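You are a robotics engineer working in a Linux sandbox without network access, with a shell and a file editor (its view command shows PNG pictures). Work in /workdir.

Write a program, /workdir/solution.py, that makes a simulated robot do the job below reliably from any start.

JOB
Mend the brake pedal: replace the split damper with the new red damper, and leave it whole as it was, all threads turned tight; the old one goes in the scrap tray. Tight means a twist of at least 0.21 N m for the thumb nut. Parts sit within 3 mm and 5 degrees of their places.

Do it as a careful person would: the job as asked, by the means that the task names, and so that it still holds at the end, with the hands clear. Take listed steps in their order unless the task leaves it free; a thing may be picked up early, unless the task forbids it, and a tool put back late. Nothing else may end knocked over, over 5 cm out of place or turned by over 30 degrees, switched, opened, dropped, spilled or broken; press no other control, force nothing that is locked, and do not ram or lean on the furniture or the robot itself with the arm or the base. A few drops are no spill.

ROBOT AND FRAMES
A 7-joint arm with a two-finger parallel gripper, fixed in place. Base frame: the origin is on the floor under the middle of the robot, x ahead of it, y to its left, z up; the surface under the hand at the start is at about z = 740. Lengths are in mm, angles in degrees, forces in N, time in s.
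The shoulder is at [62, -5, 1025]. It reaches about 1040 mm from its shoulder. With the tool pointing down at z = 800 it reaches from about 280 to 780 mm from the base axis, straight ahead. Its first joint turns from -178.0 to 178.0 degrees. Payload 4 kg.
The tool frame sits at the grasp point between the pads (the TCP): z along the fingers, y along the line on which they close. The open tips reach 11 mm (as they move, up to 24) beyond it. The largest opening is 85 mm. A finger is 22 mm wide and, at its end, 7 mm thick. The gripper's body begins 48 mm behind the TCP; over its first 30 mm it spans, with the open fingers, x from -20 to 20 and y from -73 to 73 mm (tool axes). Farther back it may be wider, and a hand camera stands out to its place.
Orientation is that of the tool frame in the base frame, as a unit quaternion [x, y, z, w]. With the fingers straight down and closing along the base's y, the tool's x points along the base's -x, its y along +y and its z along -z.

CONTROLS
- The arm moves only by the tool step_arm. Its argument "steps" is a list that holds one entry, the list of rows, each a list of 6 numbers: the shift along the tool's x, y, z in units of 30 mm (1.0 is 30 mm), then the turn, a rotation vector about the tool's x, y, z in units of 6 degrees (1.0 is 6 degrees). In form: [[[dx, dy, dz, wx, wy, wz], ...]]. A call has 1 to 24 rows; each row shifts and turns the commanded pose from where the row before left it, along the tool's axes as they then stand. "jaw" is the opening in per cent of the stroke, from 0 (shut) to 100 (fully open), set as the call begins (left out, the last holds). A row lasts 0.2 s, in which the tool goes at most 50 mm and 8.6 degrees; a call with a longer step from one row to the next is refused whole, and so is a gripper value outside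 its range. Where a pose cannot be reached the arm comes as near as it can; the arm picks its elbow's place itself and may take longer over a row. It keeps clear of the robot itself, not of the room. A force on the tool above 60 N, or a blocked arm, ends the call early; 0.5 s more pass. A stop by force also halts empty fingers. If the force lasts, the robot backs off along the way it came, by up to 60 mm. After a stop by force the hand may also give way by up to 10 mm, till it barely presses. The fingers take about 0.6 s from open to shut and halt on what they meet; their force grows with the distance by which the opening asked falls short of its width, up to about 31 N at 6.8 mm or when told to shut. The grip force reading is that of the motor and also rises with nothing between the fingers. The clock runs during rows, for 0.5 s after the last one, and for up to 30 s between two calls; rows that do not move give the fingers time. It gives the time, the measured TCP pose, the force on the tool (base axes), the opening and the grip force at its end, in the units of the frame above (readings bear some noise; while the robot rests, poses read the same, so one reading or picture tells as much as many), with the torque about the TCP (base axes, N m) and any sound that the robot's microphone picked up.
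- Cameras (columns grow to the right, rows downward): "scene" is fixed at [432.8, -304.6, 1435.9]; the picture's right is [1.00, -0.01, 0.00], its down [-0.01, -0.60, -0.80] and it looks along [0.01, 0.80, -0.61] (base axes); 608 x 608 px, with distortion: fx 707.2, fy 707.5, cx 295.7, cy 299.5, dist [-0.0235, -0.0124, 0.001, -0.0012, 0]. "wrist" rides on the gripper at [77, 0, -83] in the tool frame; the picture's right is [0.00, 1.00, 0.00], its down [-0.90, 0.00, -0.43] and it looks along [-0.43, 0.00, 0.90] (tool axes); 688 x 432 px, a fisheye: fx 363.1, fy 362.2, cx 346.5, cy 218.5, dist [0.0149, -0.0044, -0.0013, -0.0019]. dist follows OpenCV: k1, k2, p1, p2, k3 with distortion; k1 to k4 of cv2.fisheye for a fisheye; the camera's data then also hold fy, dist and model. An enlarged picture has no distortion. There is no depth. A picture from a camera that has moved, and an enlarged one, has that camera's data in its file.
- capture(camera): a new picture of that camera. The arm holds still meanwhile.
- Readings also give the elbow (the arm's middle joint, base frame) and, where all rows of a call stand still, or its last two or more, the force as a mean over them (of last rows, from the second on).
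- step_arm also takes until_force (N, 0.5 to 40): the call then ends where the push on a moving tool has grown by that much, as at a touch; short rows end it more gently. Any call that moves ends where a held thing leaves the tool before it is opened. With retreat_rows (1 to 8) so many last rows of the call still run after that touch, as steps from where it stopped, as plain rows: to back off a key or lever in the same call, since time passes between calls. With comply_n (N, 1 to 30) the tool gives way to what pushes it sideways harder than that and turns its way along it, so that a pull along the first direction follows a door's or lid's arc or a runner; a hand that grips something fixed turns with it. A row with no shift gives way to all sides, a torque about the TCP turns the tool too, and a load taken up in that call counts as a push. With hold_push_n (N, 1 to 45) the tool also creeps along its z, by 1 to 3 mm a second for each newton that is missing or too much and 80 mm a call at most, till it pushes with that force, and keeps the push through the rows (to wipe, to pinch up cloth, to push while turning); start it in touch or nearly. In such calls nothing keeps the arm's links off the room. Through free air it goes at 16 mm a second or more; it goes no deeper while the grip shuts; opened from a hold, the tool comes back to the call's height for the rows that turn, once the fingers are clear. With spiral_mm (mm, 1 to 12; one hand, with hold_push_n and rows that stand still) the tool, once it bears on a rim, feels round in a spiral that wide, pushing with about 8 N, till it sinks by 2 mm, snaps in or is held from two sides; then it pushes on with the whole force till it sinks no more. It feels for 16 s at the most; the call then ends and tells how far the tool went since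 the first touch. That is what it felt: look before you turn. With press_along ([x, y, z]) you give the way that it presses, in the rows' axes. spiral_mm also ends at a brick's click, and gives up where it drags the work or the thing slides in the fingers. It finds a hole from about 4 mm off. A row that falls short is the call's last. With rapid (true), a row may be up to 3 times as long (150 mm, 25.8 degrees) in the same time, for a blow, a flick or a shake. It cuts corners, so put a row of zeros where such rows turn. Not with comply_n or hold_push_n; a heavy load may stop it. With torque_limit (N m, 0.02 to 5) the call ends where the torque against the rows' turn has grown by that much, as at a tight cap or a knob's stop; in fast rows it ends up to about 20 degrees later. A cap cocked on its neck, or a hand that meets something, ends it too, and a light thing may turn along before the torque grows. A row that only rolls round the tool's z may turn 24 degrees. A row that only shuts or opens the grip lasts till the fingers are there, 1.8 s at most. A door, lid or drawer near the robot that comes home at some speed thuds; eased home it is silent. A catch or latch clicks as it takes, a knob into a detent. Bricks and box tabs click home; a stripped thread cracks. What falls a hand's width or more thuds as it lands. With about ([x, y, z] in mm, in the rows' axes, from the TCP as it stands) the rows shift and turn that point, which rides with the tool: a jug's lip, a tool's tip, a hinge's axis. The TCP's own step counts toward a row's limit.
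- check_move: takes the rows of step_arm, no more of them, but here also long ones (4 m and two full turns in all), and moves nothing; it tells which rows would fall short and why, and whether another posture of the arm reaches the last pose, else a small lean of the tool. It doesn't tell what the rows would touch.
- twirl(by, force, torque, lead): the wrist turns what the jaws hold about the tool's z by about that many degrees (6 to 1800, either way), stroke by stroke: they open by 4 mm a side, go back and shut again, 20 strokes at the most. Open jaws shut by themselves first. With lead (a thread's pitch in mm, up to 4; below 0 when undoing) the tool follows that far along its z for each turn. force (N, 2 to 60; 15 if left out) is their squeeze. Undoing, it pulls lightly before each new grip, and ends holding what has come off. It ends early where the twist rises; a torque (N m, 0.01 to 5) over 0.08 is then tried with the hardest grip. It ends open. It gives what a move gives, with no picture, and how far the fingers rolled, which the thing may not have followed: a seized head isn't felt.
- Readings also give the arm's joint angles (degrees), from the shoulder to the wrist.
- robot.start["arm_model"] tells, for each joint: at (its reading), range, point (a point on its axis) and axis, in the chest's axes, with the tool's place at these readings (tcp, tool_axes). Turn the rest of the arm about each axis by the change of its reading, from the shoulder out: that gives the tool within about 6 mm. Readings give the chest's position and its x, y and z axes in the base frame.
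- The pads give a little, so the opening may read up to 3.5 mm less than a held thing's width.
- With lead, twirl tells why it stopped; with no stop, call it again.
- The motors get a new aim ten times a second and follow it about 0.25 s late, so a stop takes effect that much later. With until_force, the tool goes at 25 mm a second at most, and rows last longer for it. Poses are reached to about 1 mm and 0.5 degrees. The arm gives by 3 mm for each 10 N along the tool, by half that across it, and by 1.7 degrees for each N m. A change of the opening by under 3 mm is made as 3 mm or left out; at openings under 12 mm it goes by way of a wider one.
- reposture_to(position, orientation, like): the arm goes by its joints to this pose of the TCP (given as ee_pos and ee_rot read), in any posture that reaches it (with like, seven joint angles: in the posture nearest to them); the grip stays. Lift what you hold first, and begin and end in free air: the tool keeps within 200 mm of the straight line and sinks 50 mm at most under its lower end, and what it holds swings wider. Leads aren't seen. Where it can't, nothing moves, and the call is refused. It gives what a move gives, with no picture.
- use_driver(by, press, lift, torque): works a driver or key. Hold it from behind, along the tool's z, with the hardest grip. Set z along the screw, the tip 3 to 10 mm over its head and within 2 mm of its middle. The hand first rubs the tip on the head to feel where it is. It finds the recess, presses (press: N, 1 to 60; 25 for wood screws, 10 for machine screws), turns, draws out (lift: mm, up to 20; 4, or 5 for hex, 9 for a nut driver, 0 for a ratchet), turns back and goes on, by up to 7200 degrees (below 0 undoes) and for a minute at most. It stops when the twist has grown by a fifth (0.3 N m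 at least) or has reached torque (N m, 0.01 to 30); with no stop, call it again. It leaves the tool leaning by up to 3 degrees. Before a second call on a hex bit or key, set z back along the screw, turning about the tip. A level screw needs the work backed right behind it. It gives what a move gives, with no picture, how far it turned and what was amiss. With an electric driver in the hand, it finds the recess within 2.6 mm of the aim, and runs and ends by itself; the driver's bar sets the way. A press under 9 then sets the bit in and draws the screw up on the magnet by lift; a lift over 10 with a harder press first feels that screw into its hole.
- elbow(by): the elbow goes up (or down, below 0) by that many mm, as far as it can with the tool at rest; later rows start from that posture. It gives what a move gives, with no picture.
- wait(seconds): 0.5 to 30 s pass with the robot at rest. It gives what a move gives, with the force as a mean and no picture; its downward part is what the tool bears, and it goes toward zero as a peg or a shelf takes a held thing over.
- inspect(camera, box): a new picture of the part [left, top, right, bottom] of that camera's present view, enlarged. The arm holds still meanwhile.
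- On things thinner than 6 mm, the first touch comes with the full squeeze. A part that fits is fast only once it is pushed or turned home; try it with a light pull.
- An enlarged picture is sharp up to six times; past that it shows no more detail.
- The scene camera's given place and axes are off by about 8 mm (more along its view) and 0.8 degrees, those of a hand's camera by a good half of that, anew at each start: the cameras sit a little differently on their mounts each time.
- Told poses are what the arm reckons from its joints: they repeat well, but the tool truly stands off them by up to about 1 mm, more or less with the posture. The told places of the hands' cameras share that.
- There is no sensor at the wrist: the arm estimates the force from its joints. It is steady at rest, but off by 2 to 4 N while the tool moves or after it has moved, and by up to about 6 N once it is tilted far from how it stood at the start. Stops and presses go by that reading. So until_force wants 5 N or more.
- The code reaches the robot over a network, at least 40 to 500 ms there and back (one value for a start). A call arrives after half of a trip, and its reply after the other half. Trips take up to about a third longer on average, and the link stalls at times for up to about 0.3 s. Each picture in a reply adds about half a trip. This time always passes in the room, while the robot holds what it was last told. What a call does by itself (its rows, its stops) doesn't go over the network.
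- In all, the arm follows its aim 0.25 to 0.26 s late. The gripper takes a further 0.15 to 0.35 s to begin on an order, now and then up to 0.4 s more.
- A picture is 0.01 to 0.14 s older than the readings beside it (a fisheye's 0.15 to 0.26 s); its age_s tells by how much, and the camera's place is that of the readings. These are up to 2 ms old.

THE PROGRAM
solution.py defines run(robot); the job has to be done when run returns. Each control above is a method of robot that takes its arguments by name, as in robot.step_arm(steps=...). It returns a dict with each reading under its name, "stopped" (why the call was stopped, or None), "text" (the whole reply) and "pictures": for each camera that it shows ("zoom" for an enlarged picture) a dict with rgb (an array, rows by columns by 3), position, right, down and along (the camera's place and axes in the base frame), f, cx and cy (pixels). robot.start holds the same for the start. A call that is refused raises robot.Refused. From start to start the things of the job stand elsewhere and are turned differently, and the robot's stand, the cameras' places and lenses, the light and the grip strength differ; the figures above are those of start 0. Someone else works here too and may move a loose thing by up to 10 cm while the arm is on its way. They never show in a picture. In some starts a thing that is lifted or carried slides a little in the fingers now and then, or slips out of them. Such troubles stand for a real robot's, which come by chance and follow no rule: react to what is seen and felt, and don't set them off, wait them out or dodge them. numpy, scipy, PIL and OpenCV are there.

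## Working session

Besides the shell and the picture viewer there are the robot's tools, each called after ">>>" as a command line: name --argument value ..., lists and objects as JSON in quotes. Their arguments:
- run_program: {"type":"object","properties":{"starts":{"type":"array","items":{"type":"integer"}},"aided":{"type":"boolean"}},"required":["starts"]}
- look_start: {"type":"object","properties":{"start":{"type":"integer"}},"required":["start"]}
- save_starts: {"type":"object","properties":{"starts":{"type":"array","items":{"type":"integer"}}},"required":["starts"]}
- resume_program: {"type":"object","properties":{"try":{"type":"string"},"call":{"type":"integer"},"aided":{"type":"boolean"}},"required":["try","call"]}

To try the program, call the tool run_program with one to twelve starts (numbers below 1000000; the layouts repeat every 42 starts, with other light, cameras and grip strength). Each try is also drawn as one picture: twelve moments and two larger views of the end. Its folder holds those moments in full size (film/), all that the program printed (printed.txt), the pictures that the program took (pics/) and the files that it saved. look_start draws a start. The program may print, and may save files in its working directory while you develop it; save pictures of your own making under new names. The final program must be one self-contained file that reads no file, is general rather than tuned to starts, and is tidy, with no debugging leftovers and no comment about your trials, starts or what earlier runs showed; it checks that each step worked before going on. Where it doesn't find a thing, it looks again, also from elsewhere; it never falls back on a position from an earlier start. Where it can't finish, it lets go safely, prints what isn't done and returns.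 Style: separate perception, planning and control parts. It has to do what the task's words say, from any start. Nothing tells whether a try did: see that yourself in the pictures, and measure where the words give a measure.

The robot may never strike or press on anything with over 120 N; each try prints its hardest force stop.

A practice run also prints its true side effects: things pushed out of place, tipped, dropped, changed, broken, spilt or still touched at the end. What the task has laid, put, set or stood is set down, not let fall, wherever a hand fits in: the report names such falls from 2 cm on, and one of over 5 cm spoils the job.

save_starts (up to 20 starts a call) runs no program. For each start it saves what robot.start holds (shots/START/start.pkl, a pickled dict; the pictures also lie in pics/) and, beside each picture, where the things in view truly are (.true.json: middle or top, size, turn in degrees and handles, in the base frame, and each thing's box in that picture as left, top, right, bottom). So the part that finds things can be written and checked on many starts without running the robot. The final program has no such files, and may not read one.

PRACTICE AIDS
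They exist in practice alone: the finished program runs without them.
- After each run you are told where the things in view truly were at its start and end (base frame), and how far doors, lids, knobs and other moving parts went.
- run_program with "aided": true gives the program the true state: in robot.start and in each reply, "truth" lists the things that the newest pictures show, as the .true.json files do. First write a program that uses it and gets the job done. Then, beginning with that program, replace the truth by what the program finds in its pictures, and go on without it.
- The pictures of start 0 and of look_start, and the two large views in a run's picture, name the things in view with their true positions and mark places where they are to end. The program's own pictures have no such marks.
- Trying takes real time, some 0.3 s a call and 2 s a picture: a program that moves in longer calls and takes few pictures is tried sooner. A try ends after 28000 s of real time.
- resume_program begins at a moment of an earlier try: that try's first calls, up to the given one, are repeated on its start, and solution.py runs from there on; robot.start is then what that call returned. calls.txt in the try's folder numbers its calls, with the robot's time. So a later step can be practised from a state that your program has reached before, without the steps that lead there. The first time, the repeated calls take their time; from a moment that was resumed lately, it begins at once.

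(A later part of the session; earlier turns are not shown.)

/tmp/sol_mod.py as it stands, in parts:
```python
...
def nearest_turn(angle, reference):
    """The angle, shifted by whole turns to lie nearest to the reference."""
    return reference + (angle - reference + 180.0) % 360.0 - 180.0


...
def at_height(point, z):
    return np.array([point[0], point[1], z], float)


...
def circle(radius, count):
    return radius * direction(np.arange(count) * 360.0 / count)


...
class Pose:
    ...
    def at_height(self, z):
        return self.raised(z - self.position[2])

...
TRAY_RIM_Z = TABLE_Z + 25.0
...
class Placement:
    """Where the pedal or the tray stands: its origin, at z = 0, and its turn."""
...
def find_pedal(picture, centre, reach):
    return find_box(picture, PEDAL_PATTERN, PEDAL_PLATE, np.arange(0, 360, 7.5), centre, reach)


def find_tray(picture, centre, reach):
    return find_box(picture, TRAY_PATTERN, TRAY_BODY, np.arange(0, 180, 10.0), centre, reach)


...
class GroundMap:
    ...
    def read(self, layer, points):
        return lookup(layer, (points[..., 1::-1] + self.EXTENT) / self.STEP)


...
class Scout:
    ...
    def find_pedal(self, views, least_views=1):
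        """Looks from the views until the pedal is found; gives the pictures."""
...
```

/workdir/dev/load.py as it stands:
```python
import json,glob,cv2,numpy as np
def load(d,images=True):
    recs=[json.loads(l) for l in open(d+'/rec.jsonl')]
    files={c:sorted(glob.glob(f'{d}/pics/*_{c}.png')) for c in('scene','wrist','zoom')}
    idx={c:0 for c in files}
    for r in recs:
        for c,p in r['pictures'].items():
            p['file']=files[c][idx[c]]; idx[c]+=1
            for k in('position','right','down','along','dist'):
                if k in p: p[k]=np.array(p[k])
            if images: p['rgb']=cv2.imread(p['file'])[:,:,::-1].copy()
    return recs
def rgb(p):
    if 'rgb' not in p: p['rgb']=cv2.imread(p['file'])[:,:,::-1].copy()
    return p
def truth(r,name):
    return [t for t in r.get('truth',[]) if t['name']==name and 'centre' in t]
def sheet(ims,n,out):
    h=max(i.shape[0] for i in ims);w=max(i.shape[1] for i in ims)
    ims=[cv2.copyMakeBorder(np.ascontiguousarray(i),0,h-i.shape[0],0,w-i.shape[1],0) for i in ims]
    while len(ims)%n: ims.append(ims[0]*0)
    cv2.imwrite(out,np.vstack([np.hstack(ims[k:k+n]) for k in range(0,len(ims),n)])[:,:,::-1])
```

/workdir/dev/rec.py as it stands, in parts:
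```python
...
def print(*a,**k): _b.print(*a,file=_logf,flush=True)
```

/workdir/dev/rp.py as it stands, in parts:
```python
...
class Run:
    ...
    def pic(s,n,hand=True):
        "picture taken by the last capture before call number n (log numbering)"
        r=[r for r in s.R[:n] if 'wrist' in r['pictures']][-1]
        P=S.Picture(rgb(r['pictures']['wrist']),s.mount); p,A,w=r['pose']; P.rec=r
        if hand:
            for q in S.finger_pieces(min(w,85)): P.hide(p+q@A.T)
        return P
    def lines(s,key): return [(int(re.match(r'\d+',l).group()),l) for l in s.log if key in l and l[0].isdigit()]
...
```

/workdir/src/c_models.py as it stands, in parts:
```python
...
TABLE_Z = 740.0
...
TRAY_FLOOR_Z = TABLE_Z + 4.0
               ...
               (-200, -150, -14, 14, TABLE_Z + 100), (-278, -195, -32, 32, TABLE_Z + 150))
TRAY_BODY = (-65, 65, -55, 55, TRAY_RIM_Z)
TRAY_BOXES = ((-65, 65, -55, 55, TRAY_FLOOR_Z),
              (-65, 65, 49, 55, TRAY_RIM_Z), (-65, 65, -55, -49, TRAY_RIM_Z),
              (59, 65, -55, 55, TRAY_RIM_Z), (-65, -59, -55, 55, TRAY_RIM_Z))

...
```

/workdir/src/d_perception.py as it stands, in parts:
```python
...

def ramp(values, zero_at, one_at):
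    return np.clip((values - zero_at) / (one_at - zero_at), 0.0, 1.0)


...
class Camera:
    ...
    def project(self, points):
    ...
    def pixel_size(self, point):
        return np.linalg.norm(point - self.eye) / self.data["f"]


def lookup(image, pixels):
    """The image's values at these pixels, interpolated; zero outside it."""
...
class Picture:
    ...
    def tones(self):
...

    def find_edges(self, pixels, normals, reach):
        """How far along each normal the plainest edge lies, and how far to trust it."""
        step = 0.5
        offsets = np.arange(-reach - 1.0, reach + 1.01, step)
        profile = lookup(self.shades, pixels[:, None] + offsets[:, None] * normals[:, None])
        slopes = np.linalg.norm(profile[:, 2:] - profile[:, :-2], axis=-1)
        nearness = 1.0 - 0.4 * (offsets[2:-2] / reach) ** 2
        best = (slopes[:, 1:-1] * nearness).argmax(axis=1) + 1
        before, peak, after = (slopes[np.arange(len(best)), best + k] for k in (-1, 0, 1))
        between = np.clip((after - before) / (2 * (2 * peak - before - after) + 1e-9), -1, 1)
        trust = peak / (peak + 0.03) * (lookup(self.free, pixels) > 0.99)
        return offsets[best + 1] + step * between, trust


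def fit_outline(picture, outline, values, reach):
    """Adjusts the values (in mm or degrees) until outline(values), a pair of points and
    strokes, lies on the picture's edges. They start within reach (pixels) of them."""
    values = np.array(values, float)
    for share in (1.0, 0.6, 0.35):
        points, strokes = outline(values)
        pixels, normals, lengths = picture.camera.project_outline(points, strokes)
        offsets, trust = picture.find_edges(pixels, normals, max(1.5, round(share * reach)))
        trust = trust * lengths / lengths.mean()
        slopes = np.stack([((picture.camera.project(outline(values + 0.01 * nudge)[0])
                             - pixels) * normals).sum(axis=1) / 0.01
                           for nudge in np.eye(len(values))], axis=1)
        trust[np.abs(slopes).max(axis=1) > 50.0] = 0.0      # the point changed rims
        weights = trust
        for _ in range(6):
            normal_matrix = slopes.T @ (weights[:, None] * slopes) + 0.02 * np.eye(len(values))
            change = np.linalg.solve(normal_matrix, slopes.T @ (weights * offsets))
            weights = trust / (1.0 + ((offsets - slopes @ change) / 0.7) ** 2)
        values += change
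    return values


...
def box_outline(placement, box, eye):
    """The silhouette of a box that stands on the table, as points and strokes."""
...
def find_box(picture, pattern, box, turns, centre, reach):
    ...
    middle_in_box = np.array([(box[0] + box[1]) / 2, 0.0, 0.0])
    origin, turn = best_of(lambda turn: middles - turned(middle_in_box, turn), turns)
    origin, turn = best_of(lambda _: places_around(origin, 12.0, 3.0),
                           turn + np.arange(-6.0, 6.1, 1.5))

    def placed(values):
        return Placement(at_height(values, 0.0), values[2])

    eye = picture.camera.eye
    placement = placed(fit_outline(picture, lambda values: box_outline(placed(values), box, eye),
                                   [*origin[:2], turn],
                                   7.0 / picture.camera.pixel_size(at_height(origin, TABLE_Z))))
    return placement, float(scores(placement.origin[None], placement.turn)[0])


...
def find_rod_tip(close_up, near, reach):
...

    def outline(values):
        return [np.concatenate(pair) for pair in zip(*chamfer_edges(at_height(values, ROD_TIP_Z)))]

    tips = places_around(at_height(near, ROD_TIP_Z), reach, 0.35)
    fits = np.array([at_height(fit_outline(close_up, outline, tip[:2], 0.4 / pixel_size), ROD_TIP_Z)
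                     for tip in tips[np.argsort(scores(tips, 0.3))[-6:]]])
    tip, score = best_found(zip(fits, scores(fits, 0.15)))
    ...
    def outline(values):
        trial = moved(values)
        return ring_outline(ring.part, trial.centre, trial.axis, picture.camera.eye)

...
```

```bash
cd /workdir && cat src/h_job.py; cat dev/rp.py dev/wrap.py dev/rec.py dev/build.py
```

```text
# ======================================================================================
# The job
# ======================================================================================

ATTEMPTS = 7
TIGHTENING_TORQUE = 0.35         # N m; the job asks for at least 0.21
THREAD_LENGTH = 7.0              # how far above its place the nut rests before it is turned


class Job:
    """The steps of the repair. Each starts with an empty hand, checks its own result, and
    raises Setback if it has to be tried again."""

    def __init__(self, robot):
        self.bench = Bench()
        self.arm = Arm(robot, self.bench)
        self.scout = Scout(self.arm, self.bench, robot.start["pictures"]["scene"])
        self.scrapped = self.tight = False

    def mend(self):
        self.persist(self.scout.survey)
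        for part in (NUT, *reversed(UPPER_RINGS)):
            self.persist(self.put_aside, part)
        self.persist(self.scrap_old_damper)
        for part in (RED_DAMPER, *UPPER_RINGS):
            self.persist(self.fit, part)
        self.persist(self.screw_nut_on)
        self.scrapped = False
        self.persist(self.scrap_old_damper)
        self.arm.travel(survey_view(self.scout.facing), FULL_OPENING)

    def persist(self, step, *arguments):
        for _ in range(ATTEMPTS):
            try:
                self.recover()
                return step(*arguments)
            except Setback as setback:
                print(f"Trying again: {setback}.")
        raise Unfinished(f"a step failed {ATTEMPTS} times")

    def recover(self):
        """Empties the hand, and sees whether a part that slipped has stayed on the rod."""
        bench = self.bench
        self.arm.rise()
        if self.arm.hold:
            self.park()
        for part, ring in list(bench.loose.items()):
            if (level_distance(ring.centre, bench.rod_tip) < 40.0
                    and self.scout.misfit(part, len(bench.stack)) < THREAD_LENGTH):
                bench.put_on_rod(part)

    def put_aside(self, part):
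        if part in self.bench.stack:
            self.take_off(part)
            self.park()
        elif not self.bench.stands_clear(self.scout.locate(part)):
            self.pick_up(part)
            self.park()

    def scrap_old_damper(self):
        bench, scout = self.bench, self.scout
        if SPLIT_DAMPER in bench.stack:
            self.take_off(SPLIT_DAMPER)
        elif bench.in_tray(scout.locate(SPLIT_DAMPER)):
            self.scrapped = True
            return
        elif not self.pick_up(SPLIT_DAMPER).suits_rod:
            raise Setback("the split damper has to be stood in the open first")
        scout.locate_tray()
        pose = scrap_pose(bench, self.arm.hold)
        if pose is None:
            raise Setback("there is no way into the scrap tray")
        self.scrapped = bench.in_tray(self.set_down(pose))
        if not self.scrapped:
            raise Setback("the split damper missed the scrap tray")

    def fit(self, part):
        """Puts a loose part on the rod, and checks that it sits on top of the stack."""
        bench = self.bench
        if part not in bench.stack:
            if not self.pick_up(part).suits_rod:
                raise Setback(f"the {part.name} has to be stood in the open first")
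            self.thread()
        misfit = self.scout.misfit(part, bench.stack.index(part))
        if misfit == np.inf:
            bench.stack.remove(part)
            bench.loose[part] = standing(part, at_height(bench.rod_tip, TABLE_Z))
            raise Setback(f"the {part.name} is not on the rod")
        if misfit > (THREAD_LENGTH if part is NUT else 2.5):
            self.take_off(part)
            raise Setback(f"the {part.name} does not sit in its place")

    def screw_nut_on(self):
        arm, bench = self.arm, self.bench
        self.fit(NUT)
        self.reach_down_rod(NUT, lift=THREAD_LENGTH - 1.0)
        for _ in range(10):
            rolled, stop = arm.twirl(1080.0, TIGHTENING_TORQUE)
            holds_firm = "rose to the torque" in stop and rolled < 20.0
            if holds_firm or "hold nothing" in stop:
                break
        arm.release(NUT.diameter + 22.0)
        arm.rise()
        arm.raise_elbow()
        is_down = self.scout.misfit(NUT, bench.stack.index(NUT)) < 1.5
        self.tight = holds_firm and is_down
        if holds_firm and not is_down:
            self.take_off(NUT)
        if not self.tight:
            raise Setback("the nut has not gone tight on the stack")

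    def reach_down_rod(self, part, lift=0.0):
        """Brings the open fingers round the top part of the stack, higher than its place
        by the lift; gives the hold that they will have."""
        arm, bench = self.arm, self.bench
        grip = rod_grip(bench, part, lift)
        if grip:
            self.scout.sight_rod(grip.pose.at_height(TRAVEL_Z), grip.opening)
            grip = rod_grip(bench, part, lift)
        if not grip:
            self.scout.find_pedal(survey_views(self.scout.facing))
            self.scout.update_ground()
            raise Setback("there is no way to the rod")
        arm.travel(grip.pose.at_height(TRAVEL_Z), grip.opening)
        self.reach_down(grip)
        return grip.hold

    def reach_down(self, grip):
        z = grip.pose.position[2]
        for force in (7.0, 10.0):
            if not self.arm.feel_to(z, force, BRISK) or self.arm.position[2] < z + 2.0:
                return
        raise Setback(f"the fingers met something on their way to the {grip.hold.part.name}")

    def take_off(self, part):
        """Lifts the top part of the stack off the rod."""
        arm, bench = self.arm, self.bench
        hold = self.reach_down_rod(part)
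        if part is NUT:
            self.unscrew()
        if not arm.grip(hold):
            arm.release(hold.width + 22.0)
            arm.move(arm.pose.raised(1.5))
            if not arm.grip(hold):
                arm.release(hold.width + 22.0)
                raise Setback(f"the fingers did not close on the {part.name}")
        bench.stack.remove(part)
        self.draw_off(seat_z=arm.pose.position[2])

    def unscrew(self):
        for _ in range(8):
            _, stop = self.arm.twirl(-1080.0, 0.6)
            if "come off" in stop:
                return
            if "hold nothing" in stop:
                break
        self.arm.release(NUT.diameter + 22.0)
        raise Setback("the nut has not come off")

    def draw_off(self, seat_z):
        """Draws the held part up off the rod. If it sticks, it goes back down to stay."""
        arm = self.arm
        hold = arm.hold
        for force in (9.0, 12.0):
            if not arm.feel_to(TRAVEL_Z, force, BRISK):
                arm.raise_elbow()
                return
        arm.lower_to(seat_z)
        arm.release(hold.width + 22.0)
        self.bench.put_on_rod(hold.part)
        raise Setback(f"the {hold.part.name} sticks on the rod")

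    def pick_up(self, part):
        """Takes a loose part from wherever it is; gives the grip."""
        arm, bench, scout = self.arm, self.bench, self.scout
        ring = scout.locate(part)
        grip = plan_grip(bench, ring)
        if grip:
            picture = scout.scan_from(grip.pose.raised(HOVER), grip.opening)
            ring, score = refind_ring(picture, ring, 6.0)
            if score < FAIR_SCORE:
                raise Setback(f"the {part.name} has been moved")
            bench.loose[part] = ring
            grip = plan_grip(bench, ring)
        if not grip:
            raise Setback(f"there is no way to the {part.name}")
        arm.travel(grip.pose.raised(HOVER - 25.0), grip.opening)
        self.reach_down(grip)
        if not arm.grip(grip.hold):
            arm.release(grip.opening)
            raise Setback(f"the fingers did not close on the {part.name}")
        del bench.loose[part]
        arm.rise()
        return grip

    def park(self):
        """Stands the held part on an open place of the table."""
        for _ in range(ATTEMPTS):
            spot, pose = parking_pose(self.bench, self.arm.hold)
            if pose is None:
                break
            if self.scout.is_bare(spot):
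                return self.set_down(pose)
        raise Unfinished(f"there is no room to put the {self.arm.hold.part.name} down")

    def set_down(self, pose):
        """Sets the held part down at that pose; gives it as it is then seen to stand."""
        arm = self.arm
        hold = arm.hold
        arm.travel(pose.raised(20.0))
        if arm.lower_to(pose.position[2]) > 12.0:
            raise Setback(f"something is in the way of the {hold.part.name}")
        self.bench.loose[hold.part] = hold.ring_at(pose)
        arm.release(hold.width + 22.0)
        arm.rise()
        return self.scout.locate(hold.part)

    def thread(self):
        """Slides the held part down the rod as far as it goes, and lets go of it."""
        arm, bench, scout = self.arm, self.bench, self.scout
        part = arm.hold.part
        lift = THREAD_LENGTH if part is NUT else 0.0

        def seated_pose():
            pose = resting_pose(bench, arm.hold, bench.seat(len(bench.stack)) + lift * UP)
            if pose is None:
                raise Setback("there is no way to the rod")
            return pose

        above = seated_pose().at_height(TRAVEL_Z)
        picture = scout.sight_rod(above.shifted(-40.0 * direction(above.heading)))
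        if not scout.check_hold(picture):
            raise Setback(f"the {part.name} has shifted in the fingers")
        seated = seated_pose()
        seat_z = seated.position[2]
        tip_z = seat_z + ROD_TIP_Z - arm.hold.ring_at(seated).foot[2]
        arm.travel(seated.at_height(TRAVEL_Z))
        arm.move(seated.at_height(tip_z + 10.0))
        entered = not arm.feel_to(max(tip_z - 10.0, seat_z + 2.0), 7.0, SLOW)
        if entered and part.rubber:
            entered = scout.check_hold(arm.look())
        if not entered or arm.lower_to(seat_z) > 4.0:
            self.draw_off(seat_z)
            raise Setback(f"the {part.name} did not go down the rod")
        arm.release(part.diameter + 22.0)
        bench.put_on_rod(part)
        arm.rise()

    def let_go(self):
        """Sets down what the hand holds, if need be right where it is, and lifts the hand."""
        arm = self.arm
        with suppress(Setback, Unfinished):
            if arm.hold:
                arm.rise()
                self.park()
        with suppress(Setback):
            if arm.hold:
                arm.feel_to(TABLE_Z, 6.0, BRISK)
                arm.release(arm.hold.width + 12.0)
        with suppress(Setback):
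            arm.rise()

    def undone(self):
        """What is still to be done, in words."""
        stack = self.bench.stack
        jobs = [] if self.scrapped else ["the split damper is not in the scrap tray"]
        jobs += [f"the {part.name} is not on the rod"
                 for part in (RED_DAMPER, *UPPER_RINGS, NUT) if part not in stack]
        return jobs + ([] if self.tight else ["the thumb nut has not been tightened"])


def run(robot):
    job = Job(robot)
    try:
        job.mend()
    except (Unfinished, Setback) as trouble:
        print(f"Stopping: {trouble}.")
        job.let_go()
    undone = job.undone()
    print("Not done: " + "; ".join(undone) + "." if undone else "The brake pedal is mended.")
import sys,glob,time,re; sys.path.insert(0,'/workdir/dev')
from load import *; import build
S=build.module('z'); from scipy.spatial.transform import Rotation as Rot
np.set_printoptions(precision=2,suppress=True,linewidth=200)
class Run:
    def __init__(s,d):
        s.d=d=d if '/' in d else 'runs/'+d; s.R=load(d,False); last=s.R[0]
        for r in s.R:
            if 'ee_pos' in r: last=r
            r['pose']=(np.array(last['ee_pos']),Rot.from_quat(last['ee_rot']).as_matrix(),last['gripper_width'])
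        s.log=open(d+'/log.txt').read().splitlines()
        m=[l for l in s.log if 'calibrate_mount' in l]
        s.mount=np.array(eval(m[-1].split('->')[1])[0]) if m else np.zeros(6)
    def pic(s,n,hand=True):
        "picture taken by the last capture before call number n (log numbering)"
        r=[r for r in s.R[:n] if 'wrist' in r['pictures']][-1]
        P=S.Picture(rgb(r['pictures']['wrist']),s.mount); p,A,w=r['pose']; P.rec=r
        if hand:
            for q in S.finger_pieces(min(w,85)): P.hide(p+q@A.T)
        return P
    def lines(s,key): return [(int(re.match(r'\d+',l).group()),l) for l in s.log if key in l and l[0].isdigit()]
PARTS={p.name:p for p in (S.NUT,S.RED_DAMPER,S.SPLIT_DAMPER,*S.UPPER_RINGS)}
def rings(l):
    out=[]
    for m in re.finditer('('+'|'.join(PARTS)+r')(\[[^\]]*\])( LYING (-?\d+))?',l):
        out.append(S.Ring(PARTS[m[1]],np.array(eval(m[2])),S.direction(float(m[4])) if m[4] else S.UP))
    return out
def draw(P,ring,lab,size=130,sc=1.5,mask=True):
    im=P.camera.data['rgb'].copy()
    if mask: im[P.free<.5]=im[P.free<.5]*[.6,.6,1]+[0,0,0]
    im=cv2.resize(im,None,fx=sc,fy=sc,interpolation=cv2.INTER_CUBIC)
    pts,_=S.ring_outline(ring.part,ring.centre,ring.axis,P.camera.eye)
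    for u,v in (P.camera.project(pts)+.5)*sc-.5: cv2.circle(im,(int(u*16),int(v*16)),10,(255,0,255),-1,cv2.LINE_AA,4)
    u,v=(P.camera.project(ring.centre)+.5)*sc-.5
    im=cv2.getRectSubPix(im,(int(size*sc),int(size*sc)),(float(u),float(v))); cv2.putText(im,lab,(2,12),0,.4,(255,255,0),1); return im
def drawtip(P,tip,lab,size=36,sc=5):
    im=cv2.resize(P.camera.data['rgb'],None,fx=sc,fy=sc,interpolation=cv2.INTER_CUBIC)
    for u,v in (P.camera.project(tip+S.circle(S.ROD_TIP_RADIUS,16))+.5)*sc-.5: cv2.circle(im,(int(u*16),int(v*16)),14,(255,0,255),-1,cv2.LINE_AA,4)
    u,v=(P.camera.project(tip)+.5)*sc-.5
    im=cv2.getRectSubPix(im,(int(size*sc),int(size*sc)),(float(u),float(v))); cv2.putText(im,lab,(2,12),0,.4,(255,255,0),1); return im
# ---- development wrapper: logs what the program measures
import time as _time
def _fmt(v):
    if isinstance(v,Part): return v.name
    if isinstance(v,Ring): return '%s%s%s'%(v.part.name,np.round(v.centre,1).tolist(),'' if v.upright else ' LYING %d'%azimuth_of(v.axis))
    if isinstance(v,Pose): return 'P%s sw%d t%d'%(np.round(v.position,1).tolist(),v.swing,v.tilt)
    if isinstance(v,Grip): return 'Grip(%s o%.0f)'%(_fmt(v.pose),v.opening)
    if isinstance(v,Placement): return 'Pl%s %.1f'%(np.round(v.origin[:2],1).tolist(),v.turn)
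    if isinstance(v,(float,np.floating)): return '%.2f'%v
    if isinstance(v,np.ndarray): return str(np.round(v,2).tolist()) if v.size<10 else 'arr'
    if isinstance(v,(tuple,list)): return '('+', '.join(_fmt(x) for x in v[:8])+')'
    if isinstance(v,(str,bool,int,np.bool_)) or v is None: return str(v)[:90]
    return '_'
_S={'rob':None,'depth':0}
def _trace(owner,name,before=False,args=True):
    f=owner[name] if isinstance(owner,dict) else getattr(owner,name)
    def g(*a,**k):
        rob=_S['rob']; txt=', '.join(t for t in map(_fmt,a) if t!='_') if args else ''
        if before: print('%d'%rob._n+' '*_S['depth']+'>',name,txt,'t=%.0f'%rob.t); rob.label=name+' '+txt
        _S['depth']+=1
        try: r=f(*a,**k)
        finally: _S['depth']-=1
        if not before:
            extra=''
            if a and isinstance(a[0],Arm): R=a[0].reading; extra='| pos %s w %.1f gf %.1f F %s q %s'%(np.round(R['ee_pos'],1).tolist(),R['gripper_width'],R['grasp_force'],np.round(R['ft_force']).astype(int).tolist(),np.round(R['joint angles']).astype(int).tolist())
            print('%d'%rob._n+' '*_S['depth'],name,txt,'->',_fmt(r),extra)
        return r
    if isinstance(owner,dict): owner[name]=g
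    else: setattr(owner,name,g)
for _n in ('put_aside','scrap_old_damper','fit','screw_nut_on','take_off','pick_up','park','set_down','thread','let_go'): _trace(Job,_n,True)
for _n in ('survey','calibrate','locate','locate_tray','sight_rod'): _trace(Scout,_n,True,_n=='locate')
for _n in ('misfit','check_hold','is_bare','find'): _trace(Scout,_n)
for _n in ('feel_to','lower_to','grip','twirl','reposture','travel'): _trace(Arm,_n)
for _n in ('find_pedal','find_tray','find_rod_tip','refind_ring','find_held','plan_grip','parking_pose'): _trace(globals(),_n,args=_n=='refind_ring')
_trace(globals(),'calibrate_mount',args=False)
_route=plan_route
def plan_route(b,s,g):
    r=_route(b,s,g)
    if len(r)>1: print('   DETOUR',_fmt(r))
    return r
_run=run
def run(robot):
    rob=Recorder(robot); _S['rob']=rob
    try: _run(rob)
    except Exception:
        import traceback; print(traceback.format_exc()); _b.print(traceback.format_exc()[-600:])
    _logf.flush()
    for l in open('log.txt'):
        if l.startswith(('Trying','Stopping','Not done','The brake')): _b.print(l.strip())

import json as _json
class Recorder:
    def __init__(s, robot):
        s._r=robot; s.start=robot.start; s.Refused=robot.Refused; s._f=open('rec.jsonl','w'); s._n=0; s._log('start',{},robot.start); s.label=''
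    def _log(s,name,kw,r):
        s._last=r; s.t=r.get('t',getattr(s,'t',0))
        d={k:v for k,v in r.items() if k not in('pictures',)}
        d['pictures']={c:{k:v for k,v in p.items() if k!='rgb'} for c,p in r['pictures'].items()}
        d['call']=name; d['n']=s._n; d['kw']={k:(v if k!='steps' else len(v[0])) for k,v in kw.items()}; d['label']=getattr(s,'label','')
        s._f.write(_json.dumps(d,default=lambda o:o.tolist() if hasattr(o,"tolist") else None)+'\n'); s._f.flush(); s._n+=1
    def __getattr__(s,name):
        f=getattr(s._r,name)
        def g(**kw):
            r=f(**kw); s._log(name,kw,r); return r
        return g
import builtins as _b
_logf=open('log.txt','w')
def print(*a,**k): _b.print(*a,file=_logf,flush=True)
import glob,sys,types
def source(upto='z'):
    return ''.join(open(f).read() for f in sorted(glob.glob('/workdir/src/*.py')) if f.split('/')[-1][0]<=upto)
def module(upto='z'):
    open('/tmp/sol_mod.py','w').write(source(upto)); sys.path.insert(0,'/tmp')
    import importlib; return importlib.import_module('sol_mod')
if __name__=='__main__':
    s=source().rstrip('\n')+'\n'
    for extra in sys.argv[1:]: s+='\n'+open(extra).read()
    open('/workdir/solution.py','w').write(s); print(len(s.splitlines()),'lines')
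```

View /workdir/view/a.png

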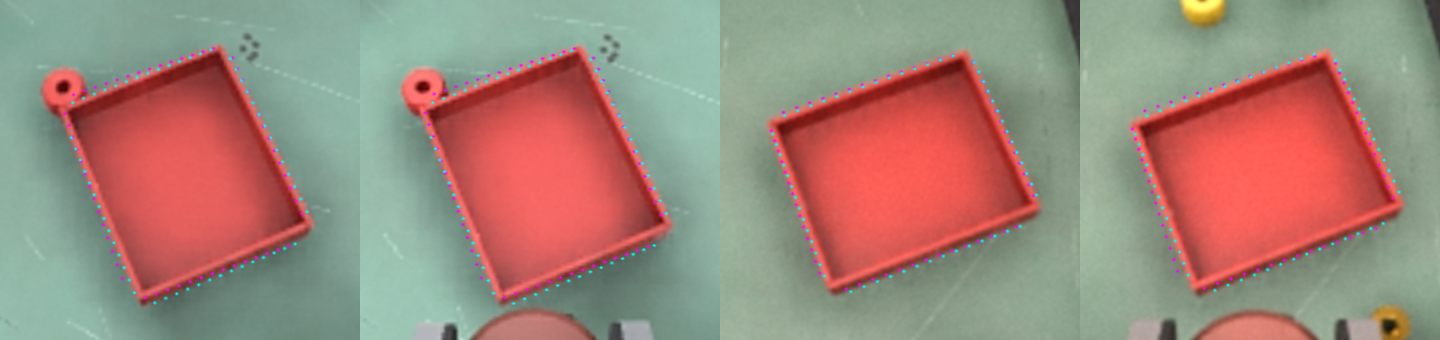

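```bash
cd /workdir && cat > /tmp/t_tray.py <<'EOF'
import sys; sys.path.insert(0,'dev')
from rp import *; from sol_mod import *
for d in ('018_start0','016_start9'):
    R=Run(d)
    tr=[t for t in R.R[0].get('truth',[]) if 'tray' in str(t)] if R.R[0].get('truth') else None
    print(d,tr)
    for n,l in R.lines('find_tray'):
        m=re.search(r'Pl\[([^\]]*)\] (-?[\d.]+), ([\d.]+)',l)
        if not m or float(m[3])<0.9: continue
        P=R.pic(n); o=eval(m[1]); turn=float(m[2])
        eye=P.camera.eye
        def ol(v): return box_outline(Placement(at_height(v,0),v[2]),(-v[3],v[3],-v[4],v[4],TRAY_RIM_Z),eye)
        v=[*o,turn,62,52]
        for k in range(3): v=fit_outline(P,ol,v,4.0)
        print(n,np.round(o,1),turn,'->',v, 'eye',eye)
EOF
python /tmp/t_tray.py
```

```text
018_start0 [{'name': 'scrap tray', 'top': [601.0, 213.0, 744.0], 'size': [118.0, 98.0], 'yaw': 107.0}, {'name': 'scrap tray', 'centre': [601.0, 213.0, 752.0], 'size': [130.0, 110.0, 25.0], 'yaw': 107.0, 'tilt': 0, 'foot_top_z': [740.0, 765.0]}]
31 [601.2 214. ] 104.7 -> [601.2 214.  104.7  62.   52. ] eye [ 440.83  516.95 1069.96]
33 [599.4 215.8] 104.2 -> [598.45 213.42 107.61  60.59  53.18] eye [ 588.89   62.95 1166.07]
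169 [599.3 216. ] 104.5 -> [598.53 213.66 107.6   60.62  53.19] eye [ 588.71   64.06 1166.66]
177 [604.4 215. ] 107.4 -> [602.74 214.32 107.51  61.05  53.13] eye [ 599.21  194.26 1066.96]
402 [605.7 214.9] 106.4 -> [605.23 214.76 106.44  61.08  53.14] eye [ 599.09  193.85 1066.36]
016_start9 [{'name': 'scrap tray', 'top': [279.0, 362.0, 744.0], 'size': [118.0, 98.0], 'yaw': -120.0}, {'name': 'scrap tray', 'centre': [279.0, 362.0, 752.0], 'size': [130.0, 110.0, 25.0], 'yaw': -120.0, 'tilt': 0, 'foot_top_z': [740.0, 765.0]}]
28 [275.8 367.1] 60.3 -> [275.52 366.61  59.54  61.43  52.  ] eye [ 392.93  500.23 1064.36]
30 [277.2 361.9] 58.6 -> [277.62 361.79  60.02  60.86  50.37] eye [ 373.58  251.06 1161.29]
71 [273.  365.2] 60.1 -> [277.48 362.46  60.07  61.06  49.63] eye [ 403.71  311.04 1061.57]
150 [277.5 359.8] 57.7 -> [277.28 359.4   60.14  63.11  50.26] eye [ 375.8   248.62 1161.29]
158 [278.6 363.2] 57.4 -> [278.49 361.34  60.25  60.93  50.99] eye [ 294.17  345.27 1061.48]
```

```bash
cd /workdir && cat > /tmp/t_tray.py <<'EOF'
import sys; sys.path.insert(0,'dev')
from rp import *; from sol_mod import *
ims=[]
for d,ns in (('018_start0',(33,177,402)),('016_start9',(30,71,158))):
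    R=Run(d)
    for n,l in R.lines('find_tray'):
        if n not in ns: continue
        m=re.search(r'Pl\[([^\]]*)\] (-?[\d.]+), ([\d.]+)',l)
        P=R.pic(n); o=eval(m[1]); turn=float(m[2])
        eye=P.camera.eye
        def ol(v): return box_outline(Placement(at_height(v,0),v[2]),(-62,62,-52,52,TRAY_RIM_Z),eye)
        v=[*o,turn]
        for k in range(2): v=fit_outline(P,ol,v,4.0)
        print(n,np.round(o,1),turn,'->',v, 'eye',eye)
        sc=2.6
        im=cv2.resize(P.camera.data['rgb'],None,fx=sc,fy=sc,interpolation=cv2.INTER_CUBIC)
        for u,w in (P.camera.project(ol(v)[0])+.5)*sc-.5: cv2.circle(im,(int(u*16),int(w*16)),14,(0,0,255),-1,cv2.LINE_AA,4)
        u,w=(P.camera.project(at_height(v,760))+.5)*sc-.5
        ims.append(cv2.getRectSubPix(im,(500,500),(float(u),float(w))))
sheet(ims,3,'view/a.png')
EOF
python /tmp/t_tray.py
```

```text
33 [599.4 215.8] 104.2 -> [598.88 214.35 107.33] eye [ 588.89   62.95 1166.07]
177 [604.4 215. ] 107.4 -> [601.09 214.35 107.46] eye [ 599.21  194.26 1066.96]
402 [605.7 214.9] 106.4 -> [603.64 214.76 106.49] eye [ 599.09  193.85 1066.36]
30 [277.2 361.9] 58.6 -> [279.76 361.33  59.99] eye [ 373.58  251.06 1161.29]
71 [273.  365.2] 60.1 -> [275.19 362.9   59.88] eye [ 403.71  311.04 1061.57]
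158 [278.6 363.2] 57.4 -> [279.13 361.39  58.97] eye [ 294.17  345.27 1061.48]
```

View /workdir/view/a.png

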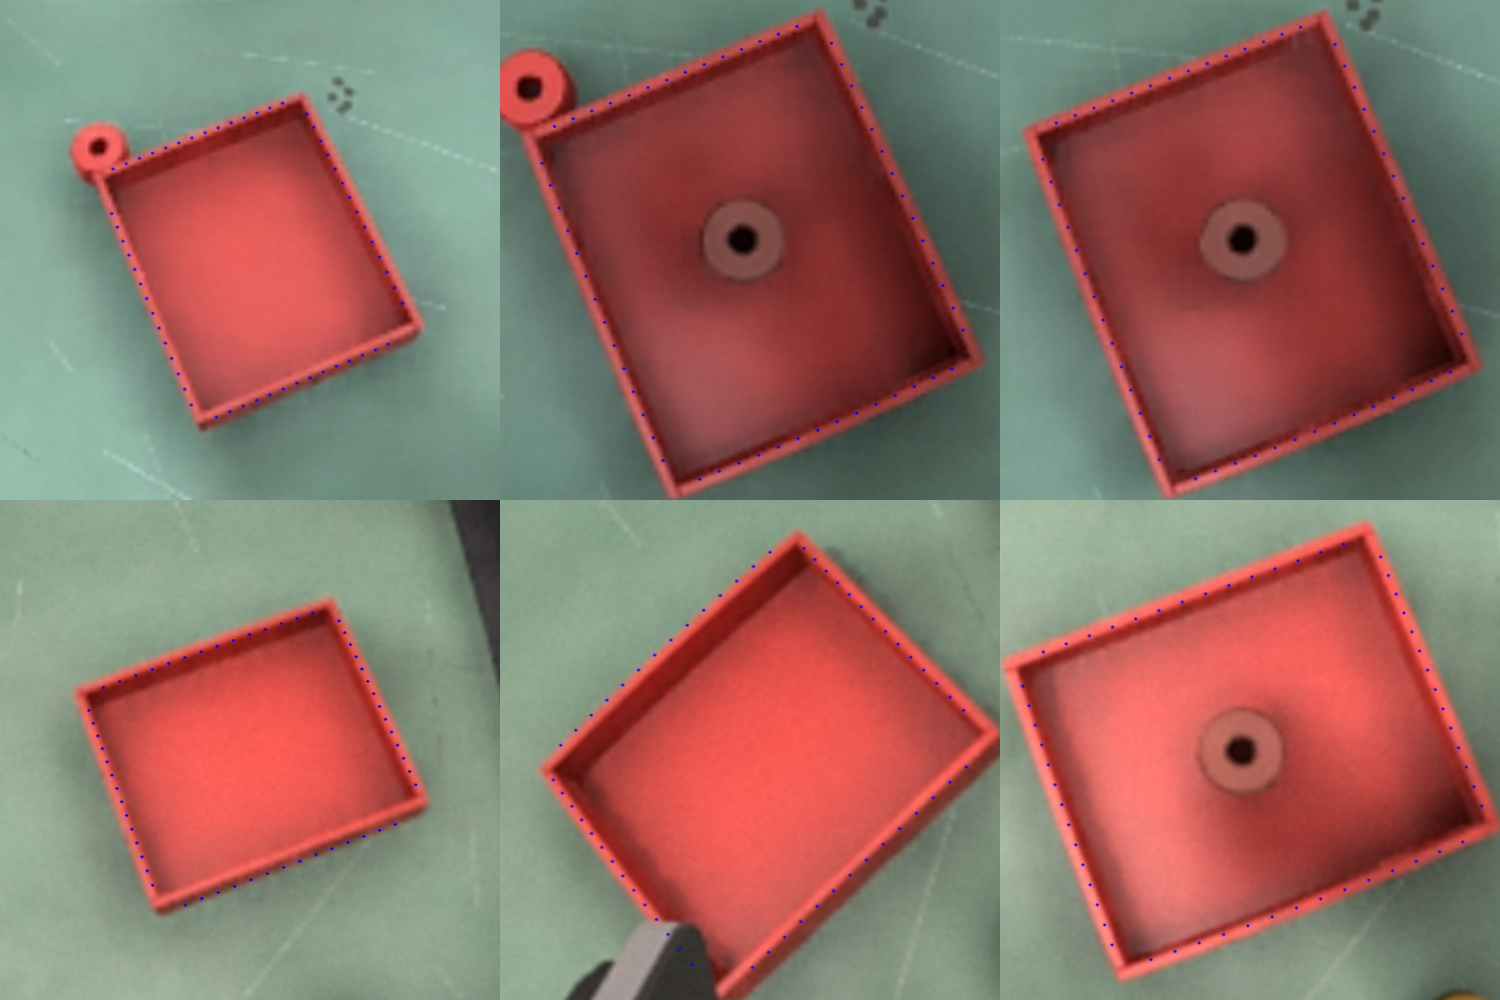

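```bash
cd /workdir && cp -r src /tmp/src_bak && python - <<'EOF'
import re
p='src/d_perception.py'; s=open(p).read()
s=s.replace('''    def find_edges(self, pixels, normals, reach):
        """How far along each normal the plainest edge lies, and how far to trust it."""
        step = 0.5
        offsets = np.arange(-reach - 1.0, reach + 1.01, step)
        profile = lookup(self.shades, pixels[:, None] + offsets[:, None] * normals[:, None])
''','''    def find_edges(self, layers, pixels, normals, reach):
        """How far along each normal the plainest edge in the layers lies, and how far to
        trust it."""
        step = 0.5
        offsets = np.arange(-reach - 1.0, reach + 1.01, step)
        profile = lookup(layers, pixels[:, None] + offsets[:, None] * normals[:, None])
''')
s=s.replace('''def fit_outline(picture, outline, values, reach):
    """Adjusts the values (in mm or degrees) until outline(values), a pair of points and
    strokes, lies on the picture's edges. They start within reach (pixels) of them."""
    values = np.array(values, float)
''','''def fit_outline(picture, outline, values, reach, by_hue=False):
    """Adjusts the values (in mm or degrees) until outline(values), a pair of points and
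    strokes, lies on the picture's edges. They start within reach (pixels) of them."""
    layers = picture.tones[..., :2] if by_hue else picture.shades
    values = np.array(values, float)
''')
s=s.replace('''        offsets, trust = picture.find_edges(pixels, normals, max(1.5, round(share * reach)))
''','''        offsets, trust = picture.find_edges(layers, pixels, normals,
                                            max(1.5, round(share * reach)))
''')
s=s.replace('''    eye = picture.camera.eye
    placement = placed(fit_outline(picture, lambda values: box_outline(placed(values), box, eye),
                                   [*origin[:2], turn],
                                   7.0 / picture.camera.pixel_size(at_height(origin, TABLE_Z))))
''','''    def outline(values):
        return box_outline(placed(values), box, picture.camera.eye)

    slack = 7.0 / picture.camera.pixel_size(at_height(origin, TABLE_Z))
    placement = placed(fit_outline(picture, outline, [*origin[:2], turn], slack, by_hue=HUE))
''')
s=s.replace('def ramp(','HUE=True\ndef ramp(')
open(p,'w').write(s)
p='src/c_models.py'; s=open(p).read()
s=s.replace('''TRAY_BODY = (-65, 65, -55, 55, TRAY_RIM_Z)
TRAY_BOXES = ((-65, 65, -55, 55, TRAY_FLOOR_Z),
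              (-65, 65, 49, 55, TRAY_RIM_Z), (-65, 65, -55, -49, TRAY_RIM_Z),
              (59, 65, -55, 55, TRAY_RIM_Z), (-65, -59, -55, 55, TRAY_RIM_Z))''','''TRAY_BODY = (-63, 63, -53, 53, TRAY_RIM_Z)
TRAY_BOXES = ((-63, 63, -53, 53, TRAY_FLOOR_Z),
              (-63, 63, 49, 53, TRAY_RIM_Z), (-63, 63, -53, -49, TRAY_RIM_Z),
              (59, 63, -53, 53, TRAY_RIM_Z), (-63, -59, -53, 53, TRAY_RIM_Z))''')
open(p,'w').write(s)
EOF
cat dev/load.py; cat dev/t_calib.py | head -60; ls runs/015_start0 runs/015_start0/pics | head -50
```

```text
import json,glob,cv2,numpy as np
def load(d,images=True):
    recs=[json.loads(l) for l in open(d+'/rec.jsonl')]
    files={c:sorted(glob.glob(f'{d}/pics/*_{c}.png')) for c in('scene','wrist','zoom')}
    idx={c:0 for c in files}
    for r in recs:
        for c,p in r['pictures'].items():
            p['file']=files[c][idx[c]]; idx[c]+=1
            for k in('position','right','down','along','dist'):
                if k in p: p[k]=np.array(p[k])
            if images: p['rgb']=cv2.imread(p['file'])[:,:,::-1].copy()
    return recs
def rgb(p):
    if 'rgb' not in p: p['rgb']=cv2.imread(p['file'])[:,:,::-1].copy()
    return p
def truth(r,name):
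    return [t for t in r.get('truth',[]) if t['name']==name and 'centre' in t]
def sheet(ims,n,out):
    h=max(i.shape[0] for i in ims);w=max(i.shape[1] for i in ims)
    ims=[cv2.copyMakeBorder(np.ascontiguousarray(i),0,h-i.shape[0],0,w-i.shape[1],0) for i in ims]
    while len(ims)%n: ims.append(ims[0]*0)
    cv2.imwrite(out,np.vstack([np.hstack(ims[k:k+n]) for k in range(0,len(ims),n)])[:,:,::-1])
import sys,glob,time; sys.path.insert(0,'dev')
from load import *; import build
S=build.module("z"); from scipy.spatial.transform import Rotation as Rot
np.set_printoptions(precision=2,suppress=True,linewidth=200)
def pictures(d):
    R=load(d); last=R[0]
    for r in R:
        if 'ee_pos' in r: last=r
        if 'wrist' in r['pictures']:
            r['pose']=(np.array(last['ee_pos']),Rot.from_quat(last['ee_rot']).as_matrix(),last['gripper_width'])
    return R
def pic(r,mount=np.zeros(6),hand=True):
    P=S.Picture(r['pictures']['wrist'],mount); p,A,w=r['pose']
    if hand:
        for q in S.finger_pieces(min(w,85)): P.hide(p+q@A.T)
    return P
if __name__=='__main__':
  for d in sorted(glob.glob('runs/015_start*'))+['runs/014_start5']:
    R=pictures(d); T={t['name']:t for t in R[0]['truth'] if 'centre' in t}; tt=[t for t in R[0]['truth'] if 'top' in t][0]; rod=np.array(T['thumb nut']['centre'])
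    print(d)
    for r in R:
        if r.get('label')=='survey' and r['call']=='capture':
            P=pic(r); t0=time.time(); pl,s=S.find_pedal(P,P.camera.eye,550); t1=time.time(); tr,s2=S.find_tray(P,P.camera.eye,550)
            print('  pedal %.2f'%s,pl and (pl.origin[:2]-rod[:2],round(S.nearest_turn(pl.turn-T['brake pedal']['yaw'],0),1)),'%.1fs'%(t1-t0),' tray %.2f'%s2,tr and (tr.origin[:2]-tt['top'][:2],round((tr.turn-tt['yaw']+90)%180-90,1)))
    sg=[]
    for r in R:
        if r.get('label')=='calib' and r['call']=='capture':
            P=pic(r); tip=S.find_rod_tip(P,rod,12)
            if tip is not None: sg.append((P.camera.data,P.camera.project(tip)))
    if len(sg)>3:
        m,tip,miss=S.calibrate_mount(sg,rod); print('  mount',m,'tip err',tip[:2]-rod[:2],'miss',miss)
runs/015_start0:
calls.txt
film
film.png
log.txt
pics
printed.txt
rec.jsonl
solution.py

runs/015_start0/pics:
000_scene.json
000_scene.png
000_wrist.json
000_wrist.png
003_wrist.json
003_wrist.png
005_wrist.json
005_wrist.png
008_wrist.json
008_wrist.png
010_wrist.json
010_wrist.png
013_wrist.json
013_wrist.png
015_wrist.json
015_wrist.png
018_wrist.json
018_wrist.png
020_wrist.json
020_wrist.png
023_wrist.json
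023_wrist.png
028_wrist.json
028_wrist.png
030_wrist.json
030_wrist.png
035_wrist.json
035_wrist.png
```

```bash
cd /workdir && cat > /tmp/t_tray.py <<'EOF'
import sys; sys.path.insert(0,'dev')
from rp import *; from sol_mod import *
import sol_mod
for d in sorted(glob.glob('runs/015_start*'))[:7]+['runs/018_start0','runs/016_start9']:
    R=Run(d); T={t['name']:t for t in R.R[0]['truth'] if 'centre' in t}; tt=[t for t in R.R[0]['truth'] if 'top' in t][0]; rod=np.array(T['thumb nut']['centre'])
    print(d)
    caps=[r['n'] for r in R.R if r['call']=='capture'][:3]
    if '018' in d: caps+=[32,168,176]
    if '016' in d: caps+=[29,149,157]
    for n in caps:
        P=R.pic(n+1); out=''
        for hue in (False,True):
            sol_mod.HUE=hue
            pl,s=find_pedal(P,P.camera.eye,550); tr,s2=find_tray(P,P.camera.eye,550)
            out+=' | '+('ped %.2f %s %.1f'%(s,np.round(pl.origin[:2]-rod[:2],1),nearest_turn(pl.turn-T['brake pedal']['yaw'],0)) if s>.6 else '-')
            out+='  '+('tray %.2f %s %.1f'%(s2,np.round(tr.origin[:2]-tt['top'][:2],1),(tr.turn-tt['yaw']+90)%180-90) if s2>.6 else '-')
        print(n,out)
EOF
python /tmp/t_tray.py
```

```text
runs/015_start0
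2  | -  tray 0.90 [-4.3  4.3] 1.4 | ped 0.64 [-48.   -3.4] -69.6  tray 0.98 [-2.   2.1] 0.6
4  | ped 0.90 [-3.5  1.2] 0.3  tray 0.92 [2.  7.7] 0.5 | ped 0.92 [-3.5  2.3] -0.1  tray 0.92 [-0.5  6.1] 1.2
6  | ped 0.91 [0.3 2.7] 0.1  - | ped 0.88 [-0.3  3.3] -0.0  -
runs/015_start10
2  | ped 0.79 [ -0.7 -10.3] -0.2  tray 0.77 [ 2.7 -2.7] -2.2 | ped 0.77 [-1.5 -7.5] -0.5  tray 0.76 [ 2.9 -4.2] -0.1
4  | ped 0.86 [-1.8 -6. ] -0.5  tray 0.95 [4.1 3.7] 0.3 | ped 0.90 [-1.9 -3.9] -0.5  tray 0.93 [1.2 2.6] 0.4
6  | ped 0.85 [-5.1  0.4] -0.3  tray 0.79 [-0.7  7.5] 0.4 | ped 0.84 [-5.6  1.6] -0.3  tray 0.79 [-1.1  7.3] 0.1
runs/015_start13
2  | ped 0.70 [-3.8  1.7] 3.1  tray 0.82 [-4.6 -6.5] 0.2 | ped 0.70 [-6.5  4. ] 0.2  tray 0.81 [-2.6 -2.1] 0.2
4  | ped 0.89 [-2.5 -3.9] -0.2  tray 0.92 [-1.7 -3.1] 0.5 | ped 0.90 [-3.3 -2.3] -0.1  tray 0.90 [-1.8 -2.9] 0.3
6  | ped 0.99 [-7.  -0.3] -0.2  tray 0.84 [ 2.7 -6.8] 89.9 | ped 0.98 [-5.9 -0. ] 0.0  tray 0.76 [  4.3 -14.7] 89.3
runs/015_start15
2  | -  tray 0.95 [-6.3 -6.1] -0.0 | -  tray 0.95 [-4.3 -5.4] 0.6
4  | ped 0.80 [-0.4 -1.6] 0.0  tray 1.00 [-4.8 -7.1] 0.3 | ped 0.82 [-1.3 -2.4] -0.2  tray 1.00 [-4.  -4.5] -0.2
6  | ped 0.96 [-1.5  2.2] -0.0  tray 0.74 [2.3 7.5] 0.5 | ped 0.94 [-1.9  3.1] -0.1  tray 0.91 [-4.9  0.2] 0.6
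runs/015_start20
2  | ped 0.82 [2.9 0.1] -0.3  tray 0.86 [ 1.6 -4.3] 0.2 | ped 0.90 [2.3 3. ] -0.4  tray 0.86 [-0.5 -3.8] -0.1
4  | ped 0.98 [2.9 3.5] -0.2  tray 0.88 [-2.9  2.9] 0.2 | ped 0.96 [1.9 4.1] -0.3  tray 1.00 [-0.3  5.2] 0.4
6  | ped 0.87 [2.1 0.6] -0.1  - | ped 0.85 [1.3 1.2] -0.3  -
runs/015_start25
2  | ped 0.89 [1.5 0.2] -0.8  tray 0.86 [-1.1 -5.2] -0.6 | ped 0.92 [0.7 2.7] -0.8  tray 0.98 [-2.5 -2.3] -0.6
4  | ped 0.89 [-2.2  2.8] -0.6  tray 1.00 [-6.9  3.1] -4.0 | ped 0.89 [-3.4  3.6] 0.1  tray 1.00 [-6.9  3.2] -0.4
6  | ped 0.90 [-1.8  4. ] -1.1  - | ped 0.89 [-2.   5.5] -0.3  -
runs/015_start3
2  | ped 0.70 [-3.  -5.2] 0.2  tray 0.97 [-4.1 -0.7] -0.3 | ped 0.70 [-4.6 -1.8] 0.2  tray 0.96 [-4.7 -1. ] -0.4
4  | ped 0.91 [-2.4 -4.9] 0.2  - | ped 0.91 [-2.7 -3.4] 0.1  -
6  | ped 0.98 [-6.9 -0.3] 0.3  - | ped 0.96 [-7.7 -0.1] 0.5  -
runs/018_start0
4  | ped 0.68 [-0.7  2.2] -0.6  tray 0.84 [-0.9  2.1] 0.7 | ped 0.69 [-0.5  5.2] -0.5  tray 0.86 [-0.6  2.2] 0.7
6  | ped 0.88 [0.2 1.6] -0.5  - | ped 0.88 [0.9 3.6] -0.5  -
8  | ped 0.86 [0.1 2.8] -0.5  - | ped 0.86 [1.5 6.1] -0.3  -
32  | -  tray 0.98 [-3.3  2.5] 0.6 | -  tray 0.95 [-0.9 -1. ] 0.5
168  | -  tray 0.95 [-3.1  2.8] 0.6 | -  tray 0.93 [-1.5 -0.7] 0.5
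176  | ped 0.76 [-93.7 104.8] -180.0  tray 0.98 [1.1 3.3] 0.5 | ped 0.77 [-94.4 107.9] 179.6  tray 0.98 [-1.1  2.6] -2.1
runs/016_start9
4  | ped 0.84 [-0.2  3.7] 0.0  - | ped 0.86 [-0.6  5.9] -0.2  -
6  | ped 0.94 [-1.3  0.4] -0.0  tray 0.97 [-2.4  3.1] 0.1 | ped 0.94 [-1.2  2.3] 0.1  tray 0.98 [-2.5  3.5] 0.1
8  | ped 0.85 [-3.3  1.1] 0.0  - | ped 0.83 [-1.2  2.6] 0.1  -
29  | ped 0.80 [-0.2  0.6] 0.0  tray 0.96 [-1.  -0.5] -3.2 | ped 0.80 [-0.1  3. ] 0.0  tray 1.00 [-2.1 -2.4] 0.1
149  | ped 0.82 [0.5 0.1] -0.0  tray 1.00 [-3.9 -1.4] 0.1 | ped 0.79 [0.3 2.3] -0.2  tray 1.00 [-1.3 -2.7] -0.1
157  | ped 0.71 [ 0.6 -0.3] -0.0  tray 0.98 [2.4 0.2] 0.1 | ped 0.73 [0.3 1.1] -0.4  tray 0.98 [2.6 0.2] 0.1
```

```bash
cd /workdir && cat > /tmp/t_tray.py <<'EOF'
import sys; sys.path.insert(0,'dev')
from rp import *; from sol_mod import *
ims=[]
for d,ns in (('018_start0',(33,169,177,402)),('016_start9',(30,71,150,158))):
    R=Run(d); tt=[t for t in R.R[0]['truth'] if 'top' in t][0]
    for n,l in R.lines('find_tray'):
        if n not in ns: continue
        P=R.pic(n); eye=P.camera.eye
        def ol(v): return box_outline(Placement(at_height(v,0),v[2]),(-v[3],v[3],-v[4],v[4],TRAY_RIM_Z),eye)
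        v=[*tt['top'][:2],tt['yaw'],63,53]
        for k in range(3): v=fit_outline(P,ol,v,5.0,True)
        print(n,'->',v-[*tt['top'][:2],tt['yaw'],0,0], 'eye',eye)
        sc=2.6
        t=P.tones; im=np.uint8(np.clip(np.dstack([t[...,0]*120+40,t[...,1]*200+100,t[...,1]*0]),0,255))
        im=cv2.resize(im,None,fx=sc,fy=sc,interpolation=cv2.INTER_CUBIC)
        for u,w in (P.camera.project(ol(v)[0])+.5)*sc-.5: cv2.circle(im,(int(u*16),int(w*16)),14,(0,0,255),-1,cv2.LINE_AA,4)
        u,w=(P.camera.project(at_height(v,760))+.5)*sc-.5
        ims.append(cv2.getRectSubPix(im,(520,520),(float(u),float(w))))
sheet([ims[k] for k in (0,2,4,7)],2,'view/a.png')
EOF
python /tmp/t_tray.py
```

```text
33 -> [-0.08 -0.88  0.7  62.41 55.43] eye [ 588.89   62.95 1166.07]
169 -> [-0.72  1.45  0.61 64.69 55.37] eye [ 588.71   64.06 1166.66]
177 -> [-0.21  0.75  0.53 65.35 55.31] eye [ 599.21  194.26 1066.96]
402 -> [ 2.33  1.12 -0.61 65.31 55.28] eye [ 599.09  193.85 1066.36]
30 -> [-1.68  0.08  0.06 65.48 54.14] eye [ 373.58  251.06 1161.29]
71 -> [-0.82  0.3   0.11 65.52 54.65] eye [ 403.71  311.04 1061.57]
150 -> [-0.9  -0.51  0.05 65.4  54.23] eye [ 375.8   248.62 1161.29]
158 -> [ 0.67  1.34  0.07 63.11 55.34] eye [ 294.17  345.27 1061.48]
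```

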